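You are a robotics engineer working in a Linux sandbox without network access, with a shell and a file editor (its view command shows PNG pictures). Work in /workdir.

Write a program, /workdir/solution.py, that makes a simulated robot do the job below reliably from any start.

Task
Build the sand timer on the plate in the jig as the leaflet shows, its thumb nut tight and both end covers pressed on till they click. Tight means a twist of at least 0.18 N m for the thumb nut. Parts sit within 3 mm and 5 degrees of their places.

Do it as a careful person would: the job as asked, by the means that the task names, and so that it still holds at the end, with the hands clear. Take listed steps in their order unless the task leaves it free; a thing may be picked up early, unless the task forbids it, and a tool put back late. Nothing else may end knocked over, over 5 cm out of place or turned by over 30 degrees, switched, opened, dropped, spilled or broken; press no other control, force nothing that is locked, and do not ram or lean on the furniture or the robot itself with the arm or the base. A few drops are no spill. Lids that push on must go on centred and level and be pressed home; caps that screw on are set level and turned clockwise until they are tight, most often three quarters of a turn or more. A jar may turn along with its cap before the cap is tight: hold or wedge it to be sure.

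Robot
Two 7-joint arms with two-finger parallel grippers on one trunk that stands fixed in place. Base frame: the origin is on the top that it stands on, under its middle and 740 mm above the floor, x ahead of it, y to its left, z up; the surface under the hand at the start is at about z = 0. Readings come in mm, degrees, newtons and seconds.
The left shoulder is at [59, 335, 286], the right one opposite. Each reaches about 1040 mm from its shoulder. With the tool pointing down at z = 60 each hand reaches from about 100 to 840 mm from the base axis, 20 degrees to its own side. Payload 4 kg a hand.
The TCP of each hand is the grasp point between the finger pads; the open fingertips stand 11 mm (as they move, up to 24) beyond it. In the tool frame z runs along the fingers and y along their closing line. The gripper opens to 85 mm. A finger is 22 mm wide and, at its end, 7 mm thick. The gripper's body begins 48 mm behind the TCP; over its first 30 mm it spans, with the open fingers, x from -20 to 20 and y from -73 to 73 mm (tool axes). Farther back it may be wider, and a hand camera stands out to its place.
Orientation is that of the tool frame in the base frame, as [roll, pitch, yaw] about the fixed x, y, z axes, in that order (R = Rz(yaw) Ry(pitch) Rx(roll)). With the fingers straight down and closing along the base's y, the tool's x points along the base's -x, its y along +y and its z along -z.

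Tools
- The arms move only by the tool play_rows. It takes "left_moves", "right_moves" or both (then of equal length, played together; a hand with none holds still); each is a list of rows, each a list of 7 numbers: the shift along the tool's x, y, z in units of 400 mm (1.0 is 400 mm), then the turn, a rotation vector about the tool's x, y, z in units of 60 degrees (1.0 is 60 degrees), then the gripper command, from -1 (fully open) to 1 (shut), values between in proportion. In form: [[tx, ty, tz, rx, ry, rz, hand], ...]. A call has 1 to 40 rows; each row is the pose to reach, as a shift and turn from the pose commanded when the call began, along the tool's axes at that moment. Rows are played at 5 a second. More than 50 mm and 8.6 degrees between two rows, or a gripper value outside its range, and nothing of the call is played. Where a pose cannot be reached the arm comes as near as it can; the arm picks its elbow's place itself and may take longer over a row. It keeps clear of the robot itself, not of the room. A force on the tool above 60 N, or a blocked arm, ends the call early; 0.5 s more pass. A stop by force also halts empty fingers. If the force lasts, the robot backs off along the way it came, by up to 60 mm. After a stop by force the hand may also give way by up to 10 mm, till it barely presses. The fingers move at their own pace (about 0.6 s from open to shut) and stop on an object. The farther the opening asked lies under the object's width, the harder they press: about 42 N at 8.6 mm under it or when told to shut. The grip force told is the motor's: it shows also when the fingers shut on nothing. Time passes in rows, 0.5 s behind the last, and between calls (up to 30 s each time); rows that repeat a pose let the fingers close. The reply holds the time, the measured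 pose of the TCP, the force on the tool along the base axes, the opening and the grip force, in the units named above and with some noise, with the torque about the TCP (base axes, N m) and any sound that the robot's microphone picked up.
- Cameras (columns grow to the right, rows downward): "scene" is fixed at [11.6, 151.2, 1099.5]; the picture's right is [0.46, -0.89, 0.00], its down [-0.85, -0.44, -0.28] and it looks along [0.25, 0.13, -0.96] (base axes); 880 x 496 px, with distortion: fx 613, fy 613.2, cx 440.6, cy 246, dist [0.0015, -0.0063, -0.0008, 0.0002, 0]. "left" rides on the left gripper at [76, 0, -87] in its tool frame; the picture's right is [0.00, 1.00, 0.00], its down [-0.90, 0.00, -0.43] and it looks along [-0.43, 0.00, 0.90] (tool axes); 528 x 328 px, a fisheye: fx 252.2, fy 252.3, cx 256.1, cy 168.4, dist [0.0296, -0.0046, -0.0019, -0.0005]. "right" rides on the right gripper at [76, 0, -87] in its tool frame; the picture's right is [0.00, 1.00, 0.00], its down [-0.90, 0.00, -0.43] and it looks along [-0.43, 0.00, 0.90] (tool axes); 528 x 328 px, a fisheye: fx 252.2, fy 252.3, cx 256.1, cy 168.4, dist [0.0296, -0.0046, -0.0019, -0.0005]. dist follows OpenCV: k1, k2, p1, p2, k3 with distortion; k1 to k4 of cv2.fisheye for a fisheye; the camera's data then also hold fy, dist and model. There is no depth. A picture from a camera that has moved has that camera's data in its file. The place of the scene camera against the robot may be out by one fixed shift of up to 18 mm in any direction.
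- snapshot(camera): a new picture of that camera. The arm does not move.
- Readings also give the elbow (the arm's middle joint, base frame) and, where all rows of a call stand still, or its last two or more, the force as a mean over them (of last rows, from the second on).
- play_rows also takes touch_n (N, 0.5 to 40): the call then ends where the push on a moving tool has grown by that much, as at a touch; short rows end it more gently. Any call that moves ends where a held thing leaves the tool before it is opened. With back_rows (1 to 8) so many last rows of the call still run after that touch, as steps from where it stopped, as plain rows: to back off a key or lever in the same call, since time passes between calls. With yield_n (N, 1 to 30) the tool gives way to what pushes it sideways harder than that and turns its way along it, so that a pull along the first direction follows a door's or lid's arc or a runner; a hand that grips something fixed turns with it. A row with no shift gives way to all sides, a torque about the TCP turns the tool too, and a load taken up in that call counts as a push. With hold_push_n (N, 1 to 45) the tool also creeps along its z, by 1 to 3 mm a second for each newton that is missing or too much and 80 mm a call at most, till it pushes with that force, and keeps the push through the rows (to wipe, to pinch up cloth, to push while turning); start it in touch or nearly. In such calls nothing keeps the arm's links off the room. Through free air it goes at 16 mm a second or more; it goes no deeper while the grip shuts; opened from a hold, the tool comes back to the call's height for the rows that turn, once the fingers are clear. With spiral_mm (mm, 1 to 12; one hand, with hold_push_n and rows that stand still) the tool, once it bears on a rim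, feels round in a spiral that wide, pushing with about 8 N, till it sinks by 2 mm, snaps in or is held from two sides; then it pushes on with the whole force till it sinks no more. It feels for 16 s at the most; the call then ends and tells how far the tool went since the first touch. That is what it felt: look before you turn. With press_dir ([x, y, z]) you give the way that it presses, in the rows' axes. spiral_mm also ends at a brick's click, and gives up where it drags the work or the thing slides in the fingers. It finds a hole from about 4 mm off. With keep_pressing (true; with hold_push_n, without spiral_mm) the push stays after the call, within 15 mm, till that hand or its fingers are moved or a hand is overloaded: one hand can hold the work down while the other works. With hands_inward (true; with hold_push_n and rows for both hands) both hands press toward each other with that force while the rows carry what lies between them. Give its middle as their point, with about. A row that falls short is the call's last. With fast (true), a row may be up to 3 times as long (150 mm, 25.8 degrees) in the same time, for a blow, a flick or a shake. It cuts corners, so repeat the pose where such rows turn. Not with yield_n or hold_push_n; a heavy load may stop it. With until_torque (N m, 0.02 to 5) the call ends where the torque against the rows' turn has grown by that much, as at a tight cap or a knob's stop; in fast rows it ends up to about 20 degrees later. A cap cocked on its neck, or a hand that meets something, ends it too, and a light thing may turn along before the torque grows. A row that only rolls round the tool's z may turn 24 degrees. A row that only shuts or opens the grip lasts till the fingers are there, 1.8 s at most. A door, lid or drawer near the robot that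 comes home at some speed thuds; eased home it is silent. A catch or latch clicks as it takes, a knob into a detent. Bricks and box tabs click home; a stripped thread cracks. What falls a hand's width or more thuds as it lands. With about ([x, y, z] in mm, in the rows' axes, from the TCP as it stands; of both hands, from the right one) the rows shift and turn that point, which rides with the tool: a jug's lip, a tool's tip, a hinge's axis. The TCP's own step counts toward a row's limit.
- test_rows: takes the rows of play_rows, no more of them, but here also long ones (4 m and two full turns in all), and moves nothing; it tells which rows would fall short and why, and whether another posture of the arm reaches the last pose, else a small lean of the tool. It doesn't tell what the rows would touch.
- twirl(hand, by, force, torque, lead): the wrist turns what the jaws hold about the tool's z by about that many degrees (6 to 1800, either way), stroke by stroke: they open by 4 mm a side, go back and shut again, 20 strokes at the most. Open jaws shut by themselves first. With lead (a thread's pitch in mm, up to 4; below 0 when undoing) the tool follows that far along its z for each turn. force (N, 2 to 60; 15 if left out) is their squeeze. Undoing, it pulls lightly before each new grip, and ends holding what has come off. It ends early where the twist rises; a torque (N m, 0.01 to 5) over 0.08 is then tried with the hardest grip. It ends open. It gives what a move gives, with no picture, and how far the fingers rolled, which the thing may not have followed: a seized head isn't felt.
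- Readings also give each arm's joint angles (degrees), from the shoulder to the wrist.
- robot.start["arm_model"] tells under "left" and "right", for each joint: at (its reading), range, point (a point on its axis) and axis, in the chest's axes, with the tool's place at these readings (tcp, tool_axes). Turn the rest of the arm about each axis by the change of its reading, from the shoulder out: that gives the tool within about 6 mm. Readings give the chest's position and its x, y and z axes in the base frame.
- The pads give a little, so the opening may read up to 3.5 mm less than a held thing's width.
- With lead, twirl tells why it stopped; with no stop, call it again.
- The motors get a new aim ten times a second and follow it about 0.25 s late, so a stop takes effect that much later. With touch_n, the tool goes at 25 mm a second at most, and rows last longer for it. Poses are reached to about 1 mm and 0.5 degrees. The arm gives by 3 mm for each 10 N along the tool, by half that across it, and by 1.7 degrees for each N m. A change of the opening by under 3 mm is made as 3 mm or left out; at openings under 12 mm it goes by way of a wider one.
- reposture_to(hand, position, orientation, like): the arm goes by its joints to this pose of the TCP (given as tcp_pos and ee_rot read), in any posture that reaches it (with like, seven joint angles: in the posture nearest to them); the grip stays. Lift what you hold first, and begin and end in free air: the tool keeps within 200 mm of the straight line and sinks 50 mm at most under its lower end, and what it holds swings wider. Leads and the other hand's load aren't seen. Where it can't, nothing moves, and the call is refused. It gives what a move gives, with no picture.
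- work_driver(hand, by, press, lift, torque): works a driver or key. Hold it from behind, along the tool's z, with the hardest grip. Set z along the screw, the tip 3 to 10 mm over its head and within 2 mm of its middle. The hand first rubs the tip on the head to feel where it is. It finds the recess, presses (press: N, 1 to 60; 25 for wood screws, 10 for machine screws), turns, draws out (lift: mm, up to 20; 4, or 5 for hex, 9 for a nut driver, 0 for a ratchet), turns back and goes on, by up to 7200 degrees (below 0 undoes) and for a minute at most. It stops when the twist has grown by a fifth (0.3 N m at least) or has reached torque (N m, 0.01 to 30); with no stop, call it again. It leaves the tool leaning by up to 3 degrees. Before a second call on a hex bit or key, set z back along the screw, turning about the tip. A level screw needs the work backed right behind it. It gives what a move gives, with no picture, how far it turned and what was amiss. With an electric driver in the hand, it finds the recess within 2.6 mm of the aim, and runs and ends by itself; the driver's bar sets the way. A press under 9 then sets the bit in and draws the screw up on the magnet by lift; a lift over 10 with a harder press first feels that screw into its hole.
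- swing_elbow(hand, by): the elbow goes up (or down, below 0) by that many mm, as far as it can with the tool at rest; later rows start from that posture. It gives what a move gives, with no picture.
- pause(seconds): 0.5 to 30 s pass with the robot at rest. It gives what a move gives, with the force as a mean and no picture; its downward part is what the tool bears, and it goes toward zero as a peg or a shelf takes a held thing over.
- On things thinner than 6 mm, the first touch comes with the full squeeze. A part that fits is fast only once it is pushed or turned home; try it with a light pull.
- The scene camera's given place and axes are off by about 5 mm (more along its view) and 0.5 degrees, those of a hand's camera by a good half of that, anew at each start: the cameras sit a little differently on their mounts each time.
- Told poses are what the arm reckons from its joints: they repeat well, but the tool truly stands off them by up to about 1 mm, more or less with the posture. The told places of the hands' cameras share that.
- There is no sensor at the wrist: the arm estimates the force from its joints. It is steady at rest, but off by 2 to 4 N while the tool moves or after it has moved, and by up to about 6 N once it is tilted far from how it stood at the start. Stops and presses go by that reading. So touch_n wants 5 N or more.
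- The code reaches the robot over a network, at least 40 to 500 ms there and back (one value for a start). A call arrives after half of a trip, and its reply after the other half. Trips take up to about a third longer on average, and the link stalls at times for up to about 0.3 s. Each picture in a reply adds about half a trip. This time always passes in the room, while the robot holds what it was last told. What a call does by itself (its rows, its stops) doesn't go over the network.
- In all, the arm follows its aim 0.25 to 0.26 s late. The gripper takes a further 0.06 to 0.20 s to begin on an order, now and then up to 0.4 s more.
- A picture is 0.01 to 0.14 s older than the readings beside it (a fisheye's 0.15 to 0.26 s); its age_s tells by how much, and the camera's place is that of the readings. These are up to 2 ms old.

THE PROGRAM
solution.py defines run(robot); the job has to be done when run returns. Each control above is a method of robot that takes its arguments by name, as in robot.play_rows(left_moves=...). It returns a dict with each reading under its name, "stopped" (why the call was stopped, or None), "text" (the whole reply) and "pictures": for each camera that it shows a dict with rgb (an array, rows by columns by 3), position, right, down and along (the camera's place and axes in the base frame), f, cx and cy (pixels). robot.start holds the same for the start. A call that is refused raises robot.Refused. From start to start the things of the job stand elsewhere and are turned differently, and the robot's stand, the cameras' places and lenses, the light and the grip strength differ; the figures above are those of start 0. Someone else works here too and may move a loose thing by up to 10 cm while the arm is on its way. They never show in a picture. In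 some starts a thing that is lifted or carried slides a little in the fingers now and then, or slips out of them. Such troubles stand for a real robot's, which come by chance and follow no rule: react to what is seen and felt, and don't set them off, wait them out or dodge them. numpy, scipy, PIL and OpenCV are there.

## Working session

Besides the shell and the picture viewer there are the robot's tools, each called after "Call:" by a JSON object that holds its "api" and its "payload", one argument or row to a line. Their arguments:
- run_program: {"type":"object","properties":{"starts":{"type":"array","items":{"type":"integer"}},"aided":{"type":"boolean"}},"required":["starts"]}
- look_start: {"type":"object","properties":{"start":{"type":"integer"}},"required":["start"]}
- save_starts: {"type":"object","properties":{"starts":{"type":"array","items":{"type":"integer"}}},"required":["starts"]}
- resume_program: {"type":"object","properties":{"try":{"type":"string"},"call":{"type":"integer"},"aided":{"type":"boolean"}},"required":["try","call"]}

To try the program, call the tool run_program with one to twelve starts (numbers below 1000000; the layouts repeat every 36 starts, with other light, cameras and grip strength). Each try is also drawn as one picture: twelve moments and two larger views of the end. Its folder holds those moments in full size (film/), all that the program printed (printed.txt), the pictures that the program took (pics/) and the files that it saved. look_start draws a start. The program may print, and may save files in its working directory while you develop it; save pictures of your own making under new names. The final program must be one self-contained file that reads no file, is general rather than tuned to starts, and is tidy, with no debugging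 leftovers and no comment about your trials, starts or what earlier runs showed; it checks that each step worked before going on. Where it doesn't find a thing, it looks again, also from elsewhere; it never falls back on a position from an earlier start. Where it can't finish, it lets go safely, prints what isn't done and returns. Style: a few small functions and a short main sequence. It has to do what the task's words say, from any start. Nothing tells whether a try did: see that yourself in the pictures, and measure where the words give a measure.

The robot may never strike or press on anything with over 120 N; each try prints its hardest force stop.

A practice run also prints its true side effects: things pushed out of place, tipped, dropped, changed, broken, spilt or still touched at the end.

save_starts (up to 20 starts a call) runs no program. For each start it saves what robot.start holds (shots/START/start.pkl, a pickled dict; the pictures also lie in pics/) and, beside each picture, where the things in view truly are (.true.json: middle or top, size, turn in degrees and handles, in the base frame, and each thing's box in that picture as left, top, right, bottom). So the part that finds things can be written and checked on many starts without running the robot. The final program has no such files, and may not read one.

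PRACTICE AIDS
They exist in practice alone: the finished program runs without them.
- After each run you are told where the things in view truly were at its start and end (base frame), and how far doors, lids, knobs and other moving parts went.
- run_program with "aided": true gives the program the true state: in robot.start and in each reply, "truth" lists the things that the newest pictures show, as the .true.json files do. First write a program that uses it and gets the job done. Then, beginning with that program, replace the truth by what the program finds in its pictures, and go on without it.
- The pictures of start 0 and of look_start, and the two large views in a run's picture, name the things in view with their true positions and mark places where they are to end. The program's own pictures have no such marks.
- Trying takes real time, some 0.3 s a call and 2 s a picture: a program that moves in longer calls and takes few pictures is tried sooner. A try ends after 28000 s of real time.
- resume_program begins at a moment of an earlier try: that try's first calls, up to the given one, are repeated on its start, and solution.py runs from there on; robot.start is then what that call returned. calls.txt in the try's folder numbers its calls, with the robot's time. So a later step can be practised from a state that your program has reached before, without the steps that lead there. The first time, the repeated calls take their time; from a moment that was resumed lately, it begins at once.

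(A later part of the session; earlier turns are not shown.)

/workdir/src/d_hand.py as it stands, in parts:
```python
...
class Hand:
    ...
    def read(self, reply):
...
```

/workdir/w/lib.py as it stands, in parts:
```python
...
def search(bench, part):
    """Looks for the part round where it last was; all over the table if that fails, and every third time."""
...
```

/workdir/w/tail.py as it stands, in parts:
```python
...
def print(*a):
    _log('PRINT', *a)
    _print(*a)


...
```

Call:
{"api": "run_program", "payload": {
  "starts": [0,1,2,3,5,8,11,12,19,20,22,31],
  "aided": true
}}

```text
start 0: the program ran to its end; ended at 1076 s after 637 calls; force stops 0; side effects: none; picture: runs/024_start0/film.png
truly, at the start (base frame, mm): spacer disc middle [235.0, 358.0, 16.0], turned -90.0 degrees; brass washer middle [235.0, 292.0, 15.0], turned -90.0 degrees; scale board middle [295.0, 568.0, 25.0], turned -124.0 degrees; sand glass middle [440.0, -49.0, 9.0], turned -162.0 degrees; thumb nut middle [165.0, 250.0, 6.0], turned 176.0 degrees; end cover middle [187.0, 172.0, 9.0], turned 116.0 degrees; end cover middle [451.0, -125.0, 9.0], turned 162.0 degrees; wall plate middle [370.0, 210.0, 34.0], turned -90.0 degrees; leaflet middle [611.0, 284.0, 133.0], turned -98.0 degrees
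truly, at the end (base frame, mm): brass washer middle [370.0, 211.0, 46.0], turned -46.0 degrees; scale board middle [370.0, 211.0, 57.0], turned 90.0 degrees; sand glass middle [370.0, 211.0, 71.0], turned -90.0 degrees; thumb nut middle [370.0, 210.0, 58.0], turned -175.0 degrees; end cover middle [369.0, 334.0, 81.0], turned 90.0 degrees; end cover middle [411.0, 0.0, 9.0], turned -120.0 degrees
gave up cover

start 1: the program ran to its end; ended at 883 s after 534 calls; force stops 0; side effects: none; picture: runs/024_start1/film.png
truly, at the start (base frame, mm): spacer disc middle [235.0, 208.0, 16.0], turned -90.0 degrees; brass washer middle [242.0, 146.0, 15.0], turned -78.0 degrees; scale board middle [500.0, 342.0, 25.0], turned 105.0 degrees; sand glass middle [355.0, -173.0, 16.0], turned 49.0 degrees; thumb nut middle [261.0, 48.0, 6.0], turned 33.0 degrees; end cover middle [166.0, 33.0, 9.0], turned -78.0 degrees; end cover middle [401.0, -316.0, 9.0], turned 103.0 degrees; leaflet middle [685.0, 7.0, 133.0], turned -90.0 degrees; wall plate middle [370.0, 60.0, 34.0], turned -90.0 degrees
truly, at the end (base frame, mm): brass washer middle [370.0, 60.0, 46.0], turned -31.0 degrees; scale board middle [370.0, 60.0, 57.0], turned 90.0 degrees; sand glass middle [567.0, 59.0, 9.0], turned -85.0 degrees; thumb nut middle [392.0, 48.0, 57.0], turned -30.0 degrees; end cover middle [371.0, -63.0, 81.0], turned -89.0 degrees; end cover middle [370.0, 183.0, 81.0], turned 90.0 degrees
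glass: the glass is out of reach; looking again
glass: the glass is out of reach; looking again
glass: the glass is out of reach; looking again
glass: the glass is out of reach; looking again
glass: the glass is out of reach; looking again
gave up glass

start 2: the program ran to its end; ended at 980 s after 505 calls; force stops 0; side effects: none; picture: runs/024_start2/film.png
truly, at the start (base frame, mm): spacer disc middle [185.0, 158.0, 16.0], turned -90.0 degrees; brass washer middle [188.0, 91.0, 15.0], turned -89.0 degrees; scale board middle [367.0, 325.0, 25.0], turned -50.0 degrees; sand glass middle [376.0, -224.0, 9.0], turned -9.0 degrees; thumb nut middle [206.0, 12.0, 6.0], turned 124.0 degrees; end cover middle [126.0, 15.0, 9.0], turned -67.0 degrees; end cover middle [333.0, -309.0, 9.0], turned 24.0 degrees; leaflet middle [615.0, 74.0, 133.0], turned -94.0 degrees; wall plate middle [320.0, 10.0, 34.0], turned -90.0 degrees
truly, at the end (base frame, mm): brass washer middle [320.0, 10.0, 46.0], turned -60.0 degrees; scale board middle [320.0, 10.0, 57.0], turned -90.0 degrees; sand glass middle [320.0, 9.0, 71.0], turned 90.0 degrees; thumb nut middle [320.0, 10.0, 58.0], turned 60.0 degrees; end cover middle [319.0, -113.0, 81.0], turned -91.0 degrees; end cover middle [321.0, 133.0, 81.0], turned 89.0 degrees

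start 3: the program ran to its end; ended at 804 s after 491 calls; force stops 0; side effects: none; picture: runs/024_start3/film.png
truly, at the start (base frame, mm): spacer disc middle [658.0, 115.0, 16.0], turned 180.0 degrees; brass washer middle [592.0, 115.0, 15.0], turned 180.0 degrees; scale board middle [835.0, -44.0, 25.0], turned 36.0 degrees; sand glass middle [162.0, 81.0, 9.0], turned 113.0 degrees; thumb nut middle [532.0, 65.0, 6.0], turned -177.0 degrees; end cover middle [343.0, 201.0, 9.0], turned -153.0 degrees; end cover middle [289.0, -94.0, 9.0], turned -175.0 degrees; leaflet middle [575.0, -290.0, 133.0], turned -179.0 degrees; wall plate middle [510.0, -20.0, 34.0], turned 180.0 degrees
truly, at the end (base frame, mm): scale board middle [509.0, -20.0, 57.0], turned 0.0 degrees; sand glass middle [510.0, -20.0, 71.0], turned 0.0 degrees; thumb nut middle [510.0, -20.0, 58.0], turned -134.0 degrees; end cover middle [394.0, 65.0, 14.0], turned -47.0 degrees; end cover middle [632.0, -20.0, 81.0], turned -180.0 degrees
cover: dropped; looking again
gave up cover

start 5: the program ran to its end; ended at 595 s after 249 calls; force stops 0; side effects: none; picture: runs/024_start5/film.png
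truly, at the start (base frame, mm): spacer disc middle [235.0, 258.0, 16.0], turned -90.0 degrees; brass washer middle [235.0, 192.0, 15.0], turned -90.0 degrees; scale board middle [442.0, 447.0, 25.0], turned 111.0 degrees; sand glass middle [363.0, -105.0, 16.0], turned -51.0 degrees; thumb nut middle [327.0, 311.0, 6.0], turned 143.0 degrees; end cover middle [187.0, 80.0, 9.0], turned 163.0 degrees; end cover middle [358.0, -248.0, 9.0], turned -157.0 degrees; wall plate middle [370.0, 110.0, 34.0], turned -90.0 degrees; leaflet middle [638.0, 11.0, 133.0], turned -102.0 degrees
truly, at the end (base frame, mm): spacer disc middle [370.0, 110.0, 29.0], turned -120.0 degrees; brass washer middle [235.0, 192.0, 15.0], turned -90.0 degrees; scale board middle [459.0, 184.0, 25.0], turned 94.0 degrees; sand glass middle [363.0, -105.0, 16.0], turned -51.0 degrees; thumb nut middle [327.0, 311.0, 6.0], turned 143.0 degrees; end cover middle [140.0, 51.0, 9.0], turned -150.0 degrees; end cover middle [358.0, -248.0, 9.0], turned -157.0 degrees
gave up disc
board: the board is out of reach; looking again
board: the board is out of reach; looking again
board: the board is out of reach; looking again
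board: the board is out of reach; looking again
gave up board

start 8: the program ran to its end; ended at 902 s after 570 calls; force stops 0; side effects: none; picture: runs/024_start8/film.png
truly, at the start (base frame, mm): spacer disc middle [235.0, 359.0, 16.0], turned -93.0 degrees; brass washer middle [225.0, 290.0, 15.0], turned -91.0 degrees; scale board middle [352.0, 552.0, 25.0], turned 25.0 degrees; sand glass middle [292.0, 8.0, 13.0], turned 178.0 degrees; thumb nut middle [196.0, 179.0, 6.0], turned 138.0 degrees; end cover middle [123.0, 217.0, 9.0], turned -31.0 degrees; end cover middle [458.0, -154.0, 9.0], turned 85.0 degrees; leaflet middle [569.0, 173.0, 133.0], turned -82.0 degrees; wall plate middle [370.0, 210.0, 34.0], turned -90.0 degrees
truly, at the end (base frame, mm): brass washer middle [370.0, 211.0, 46.0], turned 151.0 degrees; scale board middle [370.0, 210.0, 57.0], turned -90.0 degrees; sand glass middle [370.0, 210.0, 71.0], turned -90.0 degrees; thumb nut middle [370.0, 210.0, 58.0], turned 173.0 degrees; end cover middle [370.0, 334.0, 81.0], turned 90.0 degrees; end cover middle [436.0, 49.0, 17.0], turned -40.0 degrees
gave up cover

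start 11: the program ran to its end; ended at 568 s after 348 calls; force stops 0; side effects: wj timer board was dropped, not set down; picture: runs/024_start11/film.png
truly, at the start (base frame, mm): spacer disc middle [234.0, 313.0, 16.0], turned -90.0 degrees; brass washer middle [235.0, 242.0, 15.0], turned -90.0 degrees; scale board middle [416.0, 424.0, 25.0], turned 178.0 degrees; sand glass middle [196.0, 189.0, 15.0], turned -176.0 degrees; thumb nut middle [280.0, 282.0, 6.0], turned 163.0 degrees; end cover middle [387.0, -102.0, 9.0], turned -131.0 degrees; end cover middle [320.0, -232.0, 9.0], turned -54.0 degrees; wall plate middle [370.0, 160.0, 34.0], turned -90.0 degrees; leaflet middle [604.0, 26.0, 133.0], turned -93.0 degrees
truly, at the end (base frame, mm): spacer disc middle [370.0, 161.0, 29.0], turned 16.0 degrees; brass washer middle [235.0, 242.0, 15.0], turned -90.0 degrees; scale board middle [438.0, 351.0, 25.0], turned 125.0 degrees; sand glass middle [171.0, 70.0, 9.0], turned 90.0 degrees; thumb nut middle [280.0, 282.0, 6.0], turned 163.0 degrees; end cover middle [387.0, -102.0, 9.0], turned -131.0 degrees; end cover middle [320.0, -232.0, 9.0], turned -54.0 degrees
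gave up board

start 12: the program ran to its end; ended at 386 s after 173 calls; force stops 0; side effects: none; picture: runs/024_start12/film.png
truly, at the start (base frame, mm): spacer disc middle [235.0, 208.0, 16.0], turned -90.0 degrees; brass washer middle [228.0, 143.0, 15.0], turned -95.0 degrees; scale board middle [347.0, 369.0, 25.0], turned 9.0 degrees; sand glass middle [325.0, -255.0, 9.0], turned 94.0 degrees; thumb nut middle [290.0, 87.0, 6.0], turned 156.0 degrees; end cover middle [167.0, 70.0, 9.0], turned 163.0 degrees; end cover middle [519.0, -251.0, 9.0], turned 38.0 degrees; wall plate middle [370.0, 60.0, 34.0], turned -90.0 degrees; leaflet middle [677.0, 105.0, 133.0], turned -89.0 degrees
truly, at the end (base frame, mm): spacer disc middle [369.0, 59.0, 29.0], turned -75.0 degrees; brass washer middle [228.0, 143.0, 15.0], turned -95.0 degrees; scale board middle [297.0, 93.0, 37.0], turned 90.0 degrees; sand glass middle [325.0, -255.0, 9.0], turned 94.0 degrees; thumb nut middle [290.0, 87.0, 6.0], turned 156.0 degrees; end cover middle [167.0, 70.0, 9.0], turned 163.0 degrees; end cover middle [519.0, -251.0, 9.0], turned 38.0 degrees
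board: the board is out of reach; looking again
board: the board is out of reach; looking again
board: the board is out of reach; looking again
board: the board is out of reach; looking again
gave up board

start 19: the program ran to its end; ended at 1101 s after 577 calls; force stops 0; side effects: none; picture: runs/024_start19/film.png
truly, at the start (base frame, mm): spacer disc middle [185.0, 208.0, 16.0], turned -90.0 degrees; brass washer middle [190.0, 138.0, 15.0], turned -90.0 degrees; scale board middle [417.0, 319.0, 25.0], turned -12.0 degrees; sand glass middle [185.0, -235.0, 9.0], turned -2.0 degrees; thumb nut middle [227.0, 13.0, 6.0], turned 93.0 degrees; end cover middle [373.0, -203.0, 9.0], turned 154.0 degrees; end cover middle [176.0, -270.0, 9.0], turned 16.0 degrees; leaflet middle [552.0, -73.0, 133.0], turned -93.0 degrees; wall plate middle [320.0, 60.0, 34.0], turned -90.0 degrees
truly, at the end (base frame, mm): scale board middle [320.0, 60.0, 57.0], turned -90.0 degrees; sand glass middle [320.0, 59.0, 71.0], turned -90.0 degrees; thumb nut middle [320.0, 60.0, 58.0], turned 86.0 degrees; end cover middle [424.0, -69.0, 9.0], turned 127.0 degrees; end cover middle [316.0, -65.0, 90.0], turned 91.0 degrees
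cover: the cover is out of reach; looking again
cover: the cover is out of reach; looking again
cover: the cover is out of reach; looking again
cover: the cover is out of reach; looking again
cover: the cover is out of reach; looking again
gave up cover
gave up cover

start 20: the program ran to its end; ended at 1341 s after 781 calls; force stops 0; side effects: none; picture: runs/024_start20/film.png
truly, at the start (base frame, mm): spacer disc middle [135.0, 158.0, 16.0], turned -90.0 degrees; brass washer middle [132.0, 93.0, 15.0], turned -87.0 degrees; scale board middle [291.0, 242.0, 25.0], turned -3.0 degrees; sand glass middle [303.0, -343.0, 9.0], turned 85.0 degrees; thumb nut middle [300.0, 332.0, 6.0], turned -87.0 degrees; end cover middle [185.0, -135.0, 9.0], turned 158.0 degrees; end cover middle [205.0, -227.0, 9.0], turned 97.0 degrees; leaflet middle [477.0, -109.0, 133.0], turned -86.0 degrees; wall plate middle [270.0, 10.0, 34.0], turned -90.0 degrees
truly, at the end (base frame, mm): brass washer middle [201.0, 39.0, 2.0], turned -32.0 degrees; scale board middle [270.0, 9.0, 57.0], turned 90.0 degrees; sand glass middle [270.0, 10.0, 71.0], turned 90.0 degrees; thumb nut middle [270.0, 10.0, 58.0], turned -72.0 degrees; end cover middle [311.0, -203.0, 9.0], turned 123.0 degrees; end cover middle [131.0, 9.0, 9.0], turned -60.0 degrees
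gave up washer
gave up cover
gave up cover

start 22: the program ran to its end; ended at 577 s after 310 calls; force stops 0; side effects: none; picture: runs/024_start22/film.png
truly, at the start (base frame, mm): spacer disc middle [235.0, 258.0, 16.0], turned -90.0 degrees; brass washer middle [235.0, 192.0, 15.0], turned -90.0 degrees; scale board middle [394.0, 451.0, 25.0], turned 148.0 degrees; sand glass middle [420.0, -99.0, 9.0], turned -136.0 degrees; thumb nut middle [135.0, 128.0, 6.0], turned -14.0 degrees; end cover middle [448.0, -136.0, 9.0], turned -66.0 degrees; end cover middle [240.0, -226.0, 9.0], turned 29.0 degrees; wall plate middle [370.0, 110.0, 34.0], turned -90.0 degrees; leaflet middle [662.0, 208.0, 133.0], turned -89.0 degrees
truly, at the end (base frame, mm): spacer disc middle [369.0, 109.0, 29.0], turned -27.0 degrees; brass washer middle [235.0, 192.0, 15.0], turned -90.0 degrees; scale board middle [380.0, 212.0, 26.0], turned 24.0 degrees; sand glass middle [420.0, -99.0, 9.0], turned -136.0 degrees; thumb nut middle [135.0, 128.0, 6.0], turned -14.0 degrees; end cover middle [448.0, -136.0, 9.0], turned -66.0 degrees; end cover middle [240.0, -226.0, 9.0], turned 29.0 degrees
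gave up board

start 31: the program ran to its end; ended at 1097 s after 628 calls; force stops 0; side effects: none; picture: runs/024_start31/film.png
truly, at the start (base frame, mm): spacer disc middle [235.0, 108.0, 16.0], turned -90.0 degrees; brass washer middle [235.0, 42.0, 15.0], turned -90.0 degrees; scale board middle [377.0, 339.0, 25.0], turned 46.0 degrees; sand glass middle [238.0, -77.0, 13.0], turned 122.0 degrees; thumb nut middle [141.0, -101.0, 6.0], turned 113.0 degrees; end cover middle [284.0, -66.0, 9.0], turned -161.0 degrees; end cover middle [374.0, -334.0, 9.0], turned 69.0 degrees; wall plate middle [370.0, -40.0, 34.0], turned -90.0 degrees; leaflet middle [644.0, 35.0, 133.0], turned -102.0 degrees
truly, at the end (base frame, mm): brass washer middle [301.0, 16.0, 2.0], turned 21.0 degrees; scale board middle [370.0, -41.0, 57.0], turned -90.0 degrees; sand glass middle [370.0, -42.0, 71.0], turned 90.0 degrees; thumb nut middle [148.0, -3.0, 13.0], turned -40.0 degrees; end cover middle [308.0, -417.0, 9.0], turned -171.0 degrees; end cover middle [369.0, -164.0, 81.0], turned 91.0 degrees
gave up washer
gave up nut
gave up cover
```

```bash
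cd /workdir; python3 - <<'EOF'
import glob,re,collections
by=collections.defaultdict(list)
for f in sorted(glob.glob('runs/024_*/log.txt')):
    L=open(f).read().split('\n'); s=f.split('/')[1][9:]
    for i,l in enumerate(L):
        m=re.search(r'DROP (\w+) from \[(.*?)\] in jig \[(.*?)\]',l)
        if not m: continue
        kind=m.group(1); z=float(m.group(2).split()[2]); land=''; res='?'
        for l2 in L[i+1:]:
            n=re.search(r'LANDED #(\d+) \w+ \[(.*?)\] tilt (\S+) \[(.*?)\] in jig \[(.*?)\]',l2)
            if n:
                xy=[float(v) for v in n.group(5).split()]; fr=[float(v) for v in m.group(3).split()]
                d=((xy[0]-fr[0])**2+(xy[1]-fr[1])**2)**.5
                if not land or d<land[0]: land=(d,f"#{n.group(1)} ({xy[0]:.0f},{xy[1]:.0f},{float(n.group(2).split(',')[2]):.0f}) t{n.group(3)} d{d:.0f}")
            if f'picked {kind}' in l2: res='ok'; break
            if 'gave up' in l2: res='FAIL'; break
        by[kind].append(f"{s}:z{z:.0f} {land[1] if land else '-'} {res}".replace(' tNone',''))
for k,v in by.items():
    print(k,len(v)); 
    for j in range(0,len(v),3): print('   ',' | '.join(v[j:j+3]))
EOF
```

```text
nut 15
    0:z69 #34 (-42,-157,6) t0 d6 ok | 0:z68 #39 (-39,-158,6) t0 d21 ok | 1:z68 #35 (-49,-68,6) t180 d85 ok
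    1:z78 #40 (-47,-69,13) t90 d23 ok | 19:z60 #49 (-3,-97,6) t0 d33 ok | 19:z75 #55 (-29,-102,6) t0 d65 ok
    2:z38 #34 (-7,-105,6) t0 d8 ok | 2:z68 #40 (-24,-25,49) t0 d36 ok | 20:z110 #49 (-317,18,6) t0 d12 ok
    20:z110 #54 (-88,-70,6) t0 d38 ok | 3:z38 #34 (-34,-75,6) t0 d6 ok | 31:z73 #48 (61,-150,9) t19 d34 ok
    31:z70 #66 (63,-98,13) t90 d13 FAIL | 8:z69 #53 (29,-177,6) t0 d46 ok | 8:z78 #58 (-18,-90,6) t0 d37 ok
glass 15
    0:z80 #50 (259,69,9) t0 d1 ok | 0:z104 #55 (258,71,9) t0 d1 ok | 1:z121 #63 (1,197,9) t110 d132 FAIL
    19:z120 #66 (214,-113,13) t120 d27 ok | 19:z122 #71 (136,-80,23) t32 d23 ok | 2:z120 #51 (236,59,9) t0 d24 ok
    2:z120 #56 (156,90,9) t120 d19 ok | 20:z92 #65 (235,69,9) t1 d21 ok | 20:z75 #70 (236,70,9) t0 d1 ok
    3:z81 #45 (305,-112,9) t109 d4 ok | 3:z105 #50 (170,-134,14) t30 d60 ok | 31:z114 #84 (-6,-105,9) t33 d83 ok
    31:z111 #90 (-0,-106,9) t76 d106 ok | 8:z118 #70 (4,-100,9) t29 d57 ok | 8:z100 #75 (2,-84,9) t9 d10 ok
cover 30
    0:z70 #66 (338,82,9) t0 d25 ok | 0:z112 #71 (157,129,9) t180 d71 ok | 0:z76 #104 (39,-183,9) t0 d45 ok
    0:z86 #109 (-12,-151,9) t0 d28 ok | 1:z65 #80 (377,31,9) t0 d5 ok | 1:z84 #85 (238,73,9) t0 d19 ok
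    1:z77 #96 (24,-202,9) t0 d44 ok | 1:z88 #101 (21,-118,9) t0 d17 ok | 19:z87 #82 (129,104,9) t0 d32 FAIL
    19:z105 #99 (120,-113,14) t178 d54 ok | 19:z72 #104 (120,-110,13) t170 d20 ok | 2:z79 #67 (250,67,9) t0 d29 ok
    2:z80 #72 (177,97,9) t0 d29 ok | 2:z71 #83 (-8,-192,9) t0 d22 ok | 2:z65 #88 (-9,-192,9) t0 d1 ok
    20:z105 #82 (143,-91,9) t180 d72 ok | 20:z42 #87 (143,-88,9) t180 d3 ok | 20:z111 #120 (210,40,9) t180 d120 ok
    20:z111 #125 (211,41,9) t180 d87 ok | 3:z86 #61 (115,95,9) t0 d37 ok | 3:z110 #66 (119,101,9) t0 d8 ok
    3:z77 #80 (175,-222,9) t0 d46 ok | 3:z105 #86 (116,-85,14) t159 d64 FAIL | 31:z65 #101 (292,3,9) t0 d2 ok
    31:z96 #106 (208,46,9) t0 d23 ok | 31:z110 #117 (211,-45,9) t0 d6 ok | 31:z110 #122 (124,-1,81) t0 d36 FAIL
    8:z108 #86 (161,66,17) t90 d17 FAIL | 8:z83 #91 (89,-195,9) t0 d92 ok | 8:z90 #99 (35,-105,9) t0 d32 ok
disc 8
    11:z52 #16 (-154,-137,16) t0 d0 ok | 11:z75 #22 (8,-84,3) t180 d56 ok | 11:z23 - ok
    22:z72 #16 (-120,-84,3) t0 d30 ok | 22:z33 #21 (-104,-79,3) t0 d1 ok | 22:z30 #26 (-104,-79,3) t0 d9 ok
    5:z59 #18 (1,0,29) t0 d0 FAIL | 5:z48 #23 (0,0,29) t0 d3 FAIL
board 14
    11:z160 #46 (-265,46,25) t0 d1 ok | 11:z219 #51 (-266,44,25) t0 d21 ok | 11:z93 #56 (-266,43,25) t0 d2 ok
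    11:z135 #61 (-179,64,32) t17 d42 ok | 11:z70 - FAIL | 12:z83 #22 (-216,-2,25) t0 d25 ok
    12:z86 #27 (-33,-73,37) t2 d34 FAIL | 22:z82 #37 (-267,66,25) t0 d199 ok | 22:z81 #42 (-110,105,25) t0 d46 ok
    22:z78 #47 (-68,95,25) t0 d27 ok | 22:z110 #52 (-69,96,25) t0 d1 ok | 22:z101 #57 (-101,11,26) t179 d71 FAIL
    5:z80 #36 (-116,100,25) t0 d27 ok | 5:z76 #41 (-74,89,25) t0 d19 FAIL
washer 7
    19:z47 #28 (-69,-128,11) t25 d18 ok | 20:z75 #29 (-30,-73,2) t0 d36 ok | 20:z38 #34 (-29,-70,2) t0 d2 FAIL
    31:z47 #28 (-79,-131,15) t0 d14 ok | 31:z78 #33 (-45,-49,14) t0 d3 FAIL | 8:z59 #30 (-0,1,46) t0 d1 ok
    8:z78 #37 (16,-233,2) t180 d183 ok
```

```bash
cd /workdir && cat mk.sh && wc -l src/*.py && ls runs | tail -30
```

```text
#!/bin/sh
cd /workdir; cat src/a_geom.py src/b_things.py src/c_find.py src/d_hand.py src/e_plan.py src/f_job.py > w/lib.py
cat w/lib.py "$@" > solution.py
  165 src/a_geom.py
  142 src/b_things.py
  154 src/c_find.py
  232 src/d_hand.py
  131 src/e_plan.py
  396 src/f_job.py
 1220 total
020_start29
020_start30
020_start31
020_start32
021_start14
022_start28
023_start14
023_start18
023_start25
023_start26
023_start27
023_start28
023_start30
023_start32
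023_start33
023_start34
023_start35
023_start7
024_start0
024_start1
024_start11
024_start12
024_start19
024_start2
024_start20
024_start22
024_start3
024_start31
024_start5
024_start8
```

```bash
cd /workdir && cat src/a_geom.py src/b_things.py
```

```text
"""Builds the sand timer: disc, board, washer, thumb nut, glass, two covers.

Lengths are in mm and angles in degrees. A pose is a 4 x 4 matrix. A part's own
frame has its origin under its middle (the glass: on its axis), x along the timer.
"""
import contextlib
import itertools
import re

import cv2
import numpy as np
from numpy.linalg import inv, norm
from scipy.ndimage import gaussian_filter1d
from scipy.spatial.distance import cdist
from scipy.spatial.transform import Rotation


class Trouble(Exception):
    """A step did not work out."""


# ---------------------------------------------------------------- geometry

def pose(x=0, y=0, z=0, rx=0, ry=0, rz=0):
    T = np.eye(4)
    T[:3, :3] = Rotation.from_rotvec([rx, ry, rz], degrees=True).as_matrix()
    T[:3, 3] = x, y, z
    return T


def apply(T, points):
    return np.asarray(points, float) @ T[:3, :3].T + T[:3, 3]


def turn_of(T):
    return Rotation.from_matrix(T[:3, :3]).as_rotvec(degrees=True)


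def yaw_of(T):
    return np.degrees(np.arctan2(T[1, 0], T[0, 0]))


def tilt_of(T):
    return np.degrees(np.arccos(np.clip(T[2, 2], -1, 1)))


def wrap(angle):
    return (angle + 180) % 360 - 180


def unit(v):
    return v / (norm(v, axis=-1, keepdims=True) + 1e-12)


def tool(x, y, z, heading, lean=0):
    """A hand pointing down, its camera toward heading, its fingers swung that way by lean."""
    return pose(x, y, z, rz=heading) @ pose(ry=-lean) @ pose(rx=180)


def raised(T, by):
    return pose(z=by) @ T


class Solid:
    """A convex prism: its bounding planes, and points with directions along its edges."""

    def __init__(self, corners, z0, z1, spacing=4.0):
        corners = np.array(corners, float)
        sides = np.roll(corners, -1, 0) - corners
        out = unit(sides)[:, ::-1] * [1, -1]
        self.planes = np.r_[np.c_[out, 0 * out[:, 0], -(out * corners).sum(1)],
                            [[0, 0, 1, -z1], [0, 0, -1, z0]]]

        def spread(length):
            count = max(1, int(length / spacing))
            return (np.arange(count) + .5) / count
        edges = [[*(corner + s * side), z, *unit(side), 0] for corner, side in zip(corners, sides)
                 for s in spread(norm(side)) for z in {z0, z1}]
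        if len(corners) <= 4 and z1 > z0:
            edges += [[*corner, z0 + s * (z1 - z0), 0, 0, 1] for corner in corners for s in spread(z1 - z0)]
        self.edges = np.array(edges)

    def moved(self, T):
        self.planes = self.planes @ inv(T)
        self.edges = np.c_[apply(T, self.edges[:, :3]), self.edges[:, 3:] @ T[:3, :3].T]
        return self


def block(x, y, length, width, z0, z1, spacing=4.0):
    corners = [x, y] + np.array([[-1, -1], [1, -1], [1, 1], [-1, 1]]) * [length / 2, width / 2]
    return Solid(corners, z0, z1, spacing)


def rod(x, y, diameter, z0, z1):
    count = 28 if diameter > 12 else 10
    angles = np.arange(count) * 2 * np.pi / count
    radius = diameter / 2 / np.cos(np.pi / count)
    return Solid([x, y] + radius * np.c_[np.cos(angles), np.sin(angles)], z0, z1, spacing=99)


BOTH = (1, -1)
FOUR = list(itertools.product(BOTH, BOTH))
SHAPES = {
    'jig': [block(0, 0, 310, 110, 0, 12), *[block(88 * i, 0, 25, 76, 12, 31) for i in BOTH],
            *[block(88 * i, 32.3 * j, 25, 11.4, 31, 37) for i, j in FOUR],
            *[rod(146.6 * i, 46.1 * j, 8, 12.2, 12.2) for i, j in FOUR]],
    'plate': [block(0, 0, 90, 60, 12, 24.5, 3), rod(0, 0, 6, 26, 56), *[rod(34 * i, 0, 6, 26, 26) for i in BOTH]],
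    'racks': [block(-115, -135, 122, 41, 0, 4), block(173, -135, 212, 44, 0, 4),
              *[block(x, -135, 12, 37, 4, 13) for x in (-82, -148)],
              *[block(173 + 83 * i, -135, 17, 40, 4, 20) for i in BOTH]],
    'leaflet': [Solid([(-96, 0), (96, 0), (38, 265)], -210, 210, 20).moved(pose(rz=90) @ pose(rx=90))],
    'disc': [rod(0, 0, 39.8, 0, 6), rod(0, 0, 6.7, 6, 6)],
    'washer': [rod(0, 0, 23.8, 0, 3), rod(0, 0, 7, 3, 3)],
    'nut': [rod(0, 0, 25.4, 0, 11), rod(0, 0, 6, 11, 11)],
    'cover': [block(0, 0, 34, 52, 0, 15.5, 3), *[rod(0, 18 * j, 9.2, 17, 17) for j in BOTH]],
    'board': [block(0, 0, 280, 52, 0, 12), rod(0, 0, 6.3, 12, 12),
              *[block(123 * i, 0, 34, 52, 12, 39.5, 3) for i in BOTH],
              *[block(117.8 * i, 0, 23.2, 18.6, 39.6, 39.6, 3) for i in BOTH],
              *[rod(123 * i, 18 * j, 5.6, 39.5, 49.5) for i, j in FOUR]],
    'glass': [block(0, 0, 256, 17, -8.5, 8.5)],
    'robot': [rod(0, 0, 130, 0, 130), rod(0, 0, 60, 0, 900), *[rod(60, 330 * j, 104, 0, 340) for j in BOTH]],
}


def lathe(corners, redder):
    """Points (x, radius) along a turned shape, with their normals and whether it is redder than what lies round it."""
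    line = np.vstack([np.linspace(a, b, int(norm(np.subtract(a, b)) * 8), False) for a, b in zip(corners, corners[1:])])
    line = gaussian_filter1d(line, 6, axis=0, mode='nearest')
    normals = unit(np.gradient(line, axis=0))[:, ::-1] * [-1, 1]
    run = np.cumsum(1 / 32 + 10 * norm(np.gradient(normals, axis=0), axis=1))
    return np.c_[line, normals, np.full(len(line), redder)][np.searchsorted(run, np.arange(.5, run[-1]))]


TUBE_AND_SAND = np.r_[
    lathe([(-127.6, 0), (-127, 4.3), (-124, 8.5), (-21, 8.6), (-13, 6.8), (0, 2.5), (13, 6.8), (21, 8.6), (46, 8.6)], -1),
    lathe([(50.5, 0), (51, 3), (56, 7.8), (122, 7.8), (126.1, 4), (126.3, 0)], 1)]


def glass_outline(eye):
    """The glass's silhouette for this eye; the directions keep the redder side on one hand."""
    x, radius, axial, radial, redder = TUBE_AND_SAND.T
    toward = unit(eye * [0, 1, 1])
    cos = (radius - axial * (eye[0] - x) / radial) / norm(eye[1:])
    edges = []
    for side in BOTH:
        out = np.outer(cos, toward) + np.outer(side * np.sqrt(abs(1 - cos ** 2)), np.cross([1, 0, 0], toward))
        points, normals = np.c_[x, radius[:, None] * out[:, 1:]], np.c_[axial, radial[:, None] * out[:, 1:]]
        edges.append(np.c_[points, redder[:, None] * unit(np.cross(eye - points, normals))][abs(cos) < 1])
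    return np.vstack(edges)


def fingertip(opening):
    """How far the fingertips stand beyond the TCP."""
    return np.sqrt(57.15 ** 2 - (opening / 2 - 4.9) ** 2) - 32.2


def gripper(opening):
    """The hand's solids in the tool frame."""
    tip, pad = fingertip(opening), opening / 2
    return [*[block(0, j * (pad + 4), 22, 8, tip - 12, tip) for j in BOTH],
            *[block(0, j * (pad + 9), 24, 18, tip - 38, tip - 12, 8) for j in BOTH],
            *[block(0, j * (pad + 16), 40, 32, -48, tip - 32, 10) for j in BOTH],
            block(0, 0, 40, 146, -100, -42, 15)]


def outline_of(solids):
    return np.vstack([solid.edges for solid in solids])


def depth_in(solids, points):
    """For each point, how far it is outside the nearest solid (below 0: inside)."""
    return np.min([(points @ s.planes[:, :3].T + s.planes[:, 3]).max(-1) for s in solids], 0)


def hidden(solids, points, eye):
    """Which points the solids hide from the eye."""
    result = np.zeros(len(points), bool)
    for solid in solids:
        normals, offsets = solid.planes[:, :3], solid.planes[:, 3]
        rate = (eye - points) @ normals.T + 1e-9
        cut = -(points @ normals.T + offsets + .05) / rate
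        result |= np.where(rate < 0, cut, 0).max(1) < np.where(rate > 0, cut, 1).min(1)
    return result


class Thing:
    """Something on the bench, and where it was last seen (None: not known)."""

    def __init__(self, kind):
        self.kind, self.solids = kind, SHAPES[kind]
        self.edges = outline_of(self.solids)
        self.pose, self.searches = None, 0
        self.fixed = kind in ('robot', 'leaflet', 'jig', 'plate', 'racks')
        self.round = kind in ('disc', 'washer', 'nut')

    def outline(self, eye):
        """Points and directions of the edges that an eye at this place in the thing's frame may see."""
        return glass_outline(eye) if self.kind == 'glass' else self.edges[~hidden(self.solids, self.edges[:, :3], eye)]

    def gap(self, points):
        """How near the points come to this thing."""
        local = apply(inv(self.pose), points)
        low, high = self.edges[:, :3].min(0) - 80, self.edges[:, :3].max(0) + 80
        near = local[((local > low) & (local < high)).all(1)]
        return depth_in(self.solids, near).min() if len(near) else 80.


# ---------------------------------------------------------------- pictures

def hues(image):
    return -np.diff(np.log(np.maximum(image, 0) + 4), axis=-1)


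class View:
    """A picture from a hand's camera, with the hand's state when it was taken."""

    def __init__(self, picture, hand):
        self.picture, self.hand, self.tool, self.opening = picture, hand, hand.pose, hand.opening
        self.image = cv2.GaussianBlur(picture['rgb'].astype(np.float32), (0, 0), .6)
        self.held = {hand.held: hand.held.pose} if hand.held else {}

    @property
    def camera(self):
        return self.tool @ self.hand.mount

    def project(self, points, camera=None):
        p = self.picture
        local = apply(inv(self.camera if camera is None else camera), points)
        angle = np.arctan2(norm(local[..., :2], axis=-1), local[..., 2])[..., None]
        angle = angle * np.polyval([*p['dist'][::-1], 1], np.minimum(angle, 1.3) ** 2)
        return unit(local[..., :2]) * angle * [p['f'], p['fy']] + [p['cx'], p['cy']]

    def shows(self, points):
        """Which points are in the picture and not behind the fingers."""
        pixels, to_tool = self.project(points), inv(self.tool)
        inside = ((pixels > 5) & (pixels < np.array(self.image.shape[1::-1]) - 6)).all(-1)
        inside &= norm(pixels - [self.picture['cx'], self.picture['cy']], axis=-1) < .98 * self.picture['f']
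        inside[inside] = ~hidden(gripper(self.opening), apply(to_tool, points[inside]),
                                 apply(to_tool, self.camera[:3, 3]))
        return inside

    def colours(self, points):
        """The picture at a grid of points."""
        return cv2.remap(self.image, np.float32(self.project(points)), None, cv2.INTER_LINEAR)

    def edges_near(self, pixels, normals, span, by_redness):
        """How far along each normal the best edge lies, and its strength. Redness is blind to glints."""
        steps = np.arange(-span - 1, span + 1.1, .5)
        grid = (pixels[:, None] + steps[:, None] * normals[:, None]).astype(np.float32)
        profile = cv2.remap(self.image, grid[..., 0], grid[..., 1], cv2.INTER_CUBIC)
        if by_redness:
            redness = 800 * hues(profile)[..., 0]
            slope = np.maximum(0, redness[:, 2:] - redness[:, :-2])
        else:
            slope = norm(profile[:, 2:] - profile[:, :-2], axis=2)
        before, here, after, steps = slope[:, :-2], slope[:, 1:-1], slope[:, 2:], steps[2:-2]
        peaks = here * (here >= np.maximum(before, after))
        best = np.arange(len(pixels)), (peaks * np.exp(-1.4 * (steps / span) ** 2)).argmax(1)
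        bend = np.minimum(before - 2 * here + after, -1e-3)
        return steps[best[1]] + np.clip(.25 * (before - after) / bend, -.3, .3)[best], peaks[best]


def visible_edges(view, thing, T, others):
    eye = view.camera[:3, 3]
    edges = thing.outline(apply(inv(T), eye))
    points = apply(T, edges[:, :3])
    keep = view.shows(points)
    for other in others:
        if other is not thing and other.pose is not None and other.kind not in ('glass', 'robot'):
            to_other = inv(view.held.get(other, other.pose))
            keep[keep] = ~hidden(other.solids, apply(to_other, points[keep]), apply(to_other, eye))
    return edges[keep]


def fit(views, thing, guess, slack, others=(), spans=(6, 4, 3, 2, 2)):
    """Lays the thing's edges on those of the pictures, beginning at guess.

    slack is how far the pose may stray (shifts, then turns, in the thing's frame); six more
    figures free the camera on its mount as well. Returns the pose, the share of the edges
    that were found, and the camera's correction.
    """
    seen = [(view, visible_edges(view, thing, guess, others)) for view in views]
    seen = [(view, edges) for view, edges in seen if len(edges) > 8]
    slack, x = np.array(slack, float), np.zeros(len(slack))
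    if not seen:
        return guess, 0., np.eye(4)

    def pixels(x, along=0.):
        return [view.project(apply(guess @ pose(*x[:6]), edges[:, :3] + along * edges[:, 3:]),
                             view.camera @ pose(*x[6:])) for view, edges in seen]
    for span in spans:
        now = pixels(x)
        normals = [unit(b - a)[:, ::-1] * [1, -1] for a, b in zip(now, pixels(x, .1))]
        offset, strength = np.hstack([view.edges_near(p, n, span, thing.kind == 'glass')
                                      for (view, _), p, n in zip(seen, now, normals)])
        now, normals = np.vstack(now), np.vstack(normals)
        J = np.transpose([((np.vstack(pixels(x + .01 * e)) - now) * normals).sum(1) / .01 for e in np.eye(len(x))])
        step = 0 * x
        for width in (1, .5, .3, .2, .2):
            weight = np.minimum(strength / 20, 1) ** 2 / (1 + ((offset - J @ step) / (width * span)) ** 2) ** 2
            step = np.linalg.solve(J.T @ (weight[:, None] * J) + np.diag(slack ** -2),
                                   J.T @ (weight * offset) - x / slack ** 2)
        x = x + step
    found = np.minimum(strength / 6, 1) * (abs(offset - J @ step) < .8)
    return guess @ pose(*x[:6]), found.mean(), pose(*x[6:])
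```

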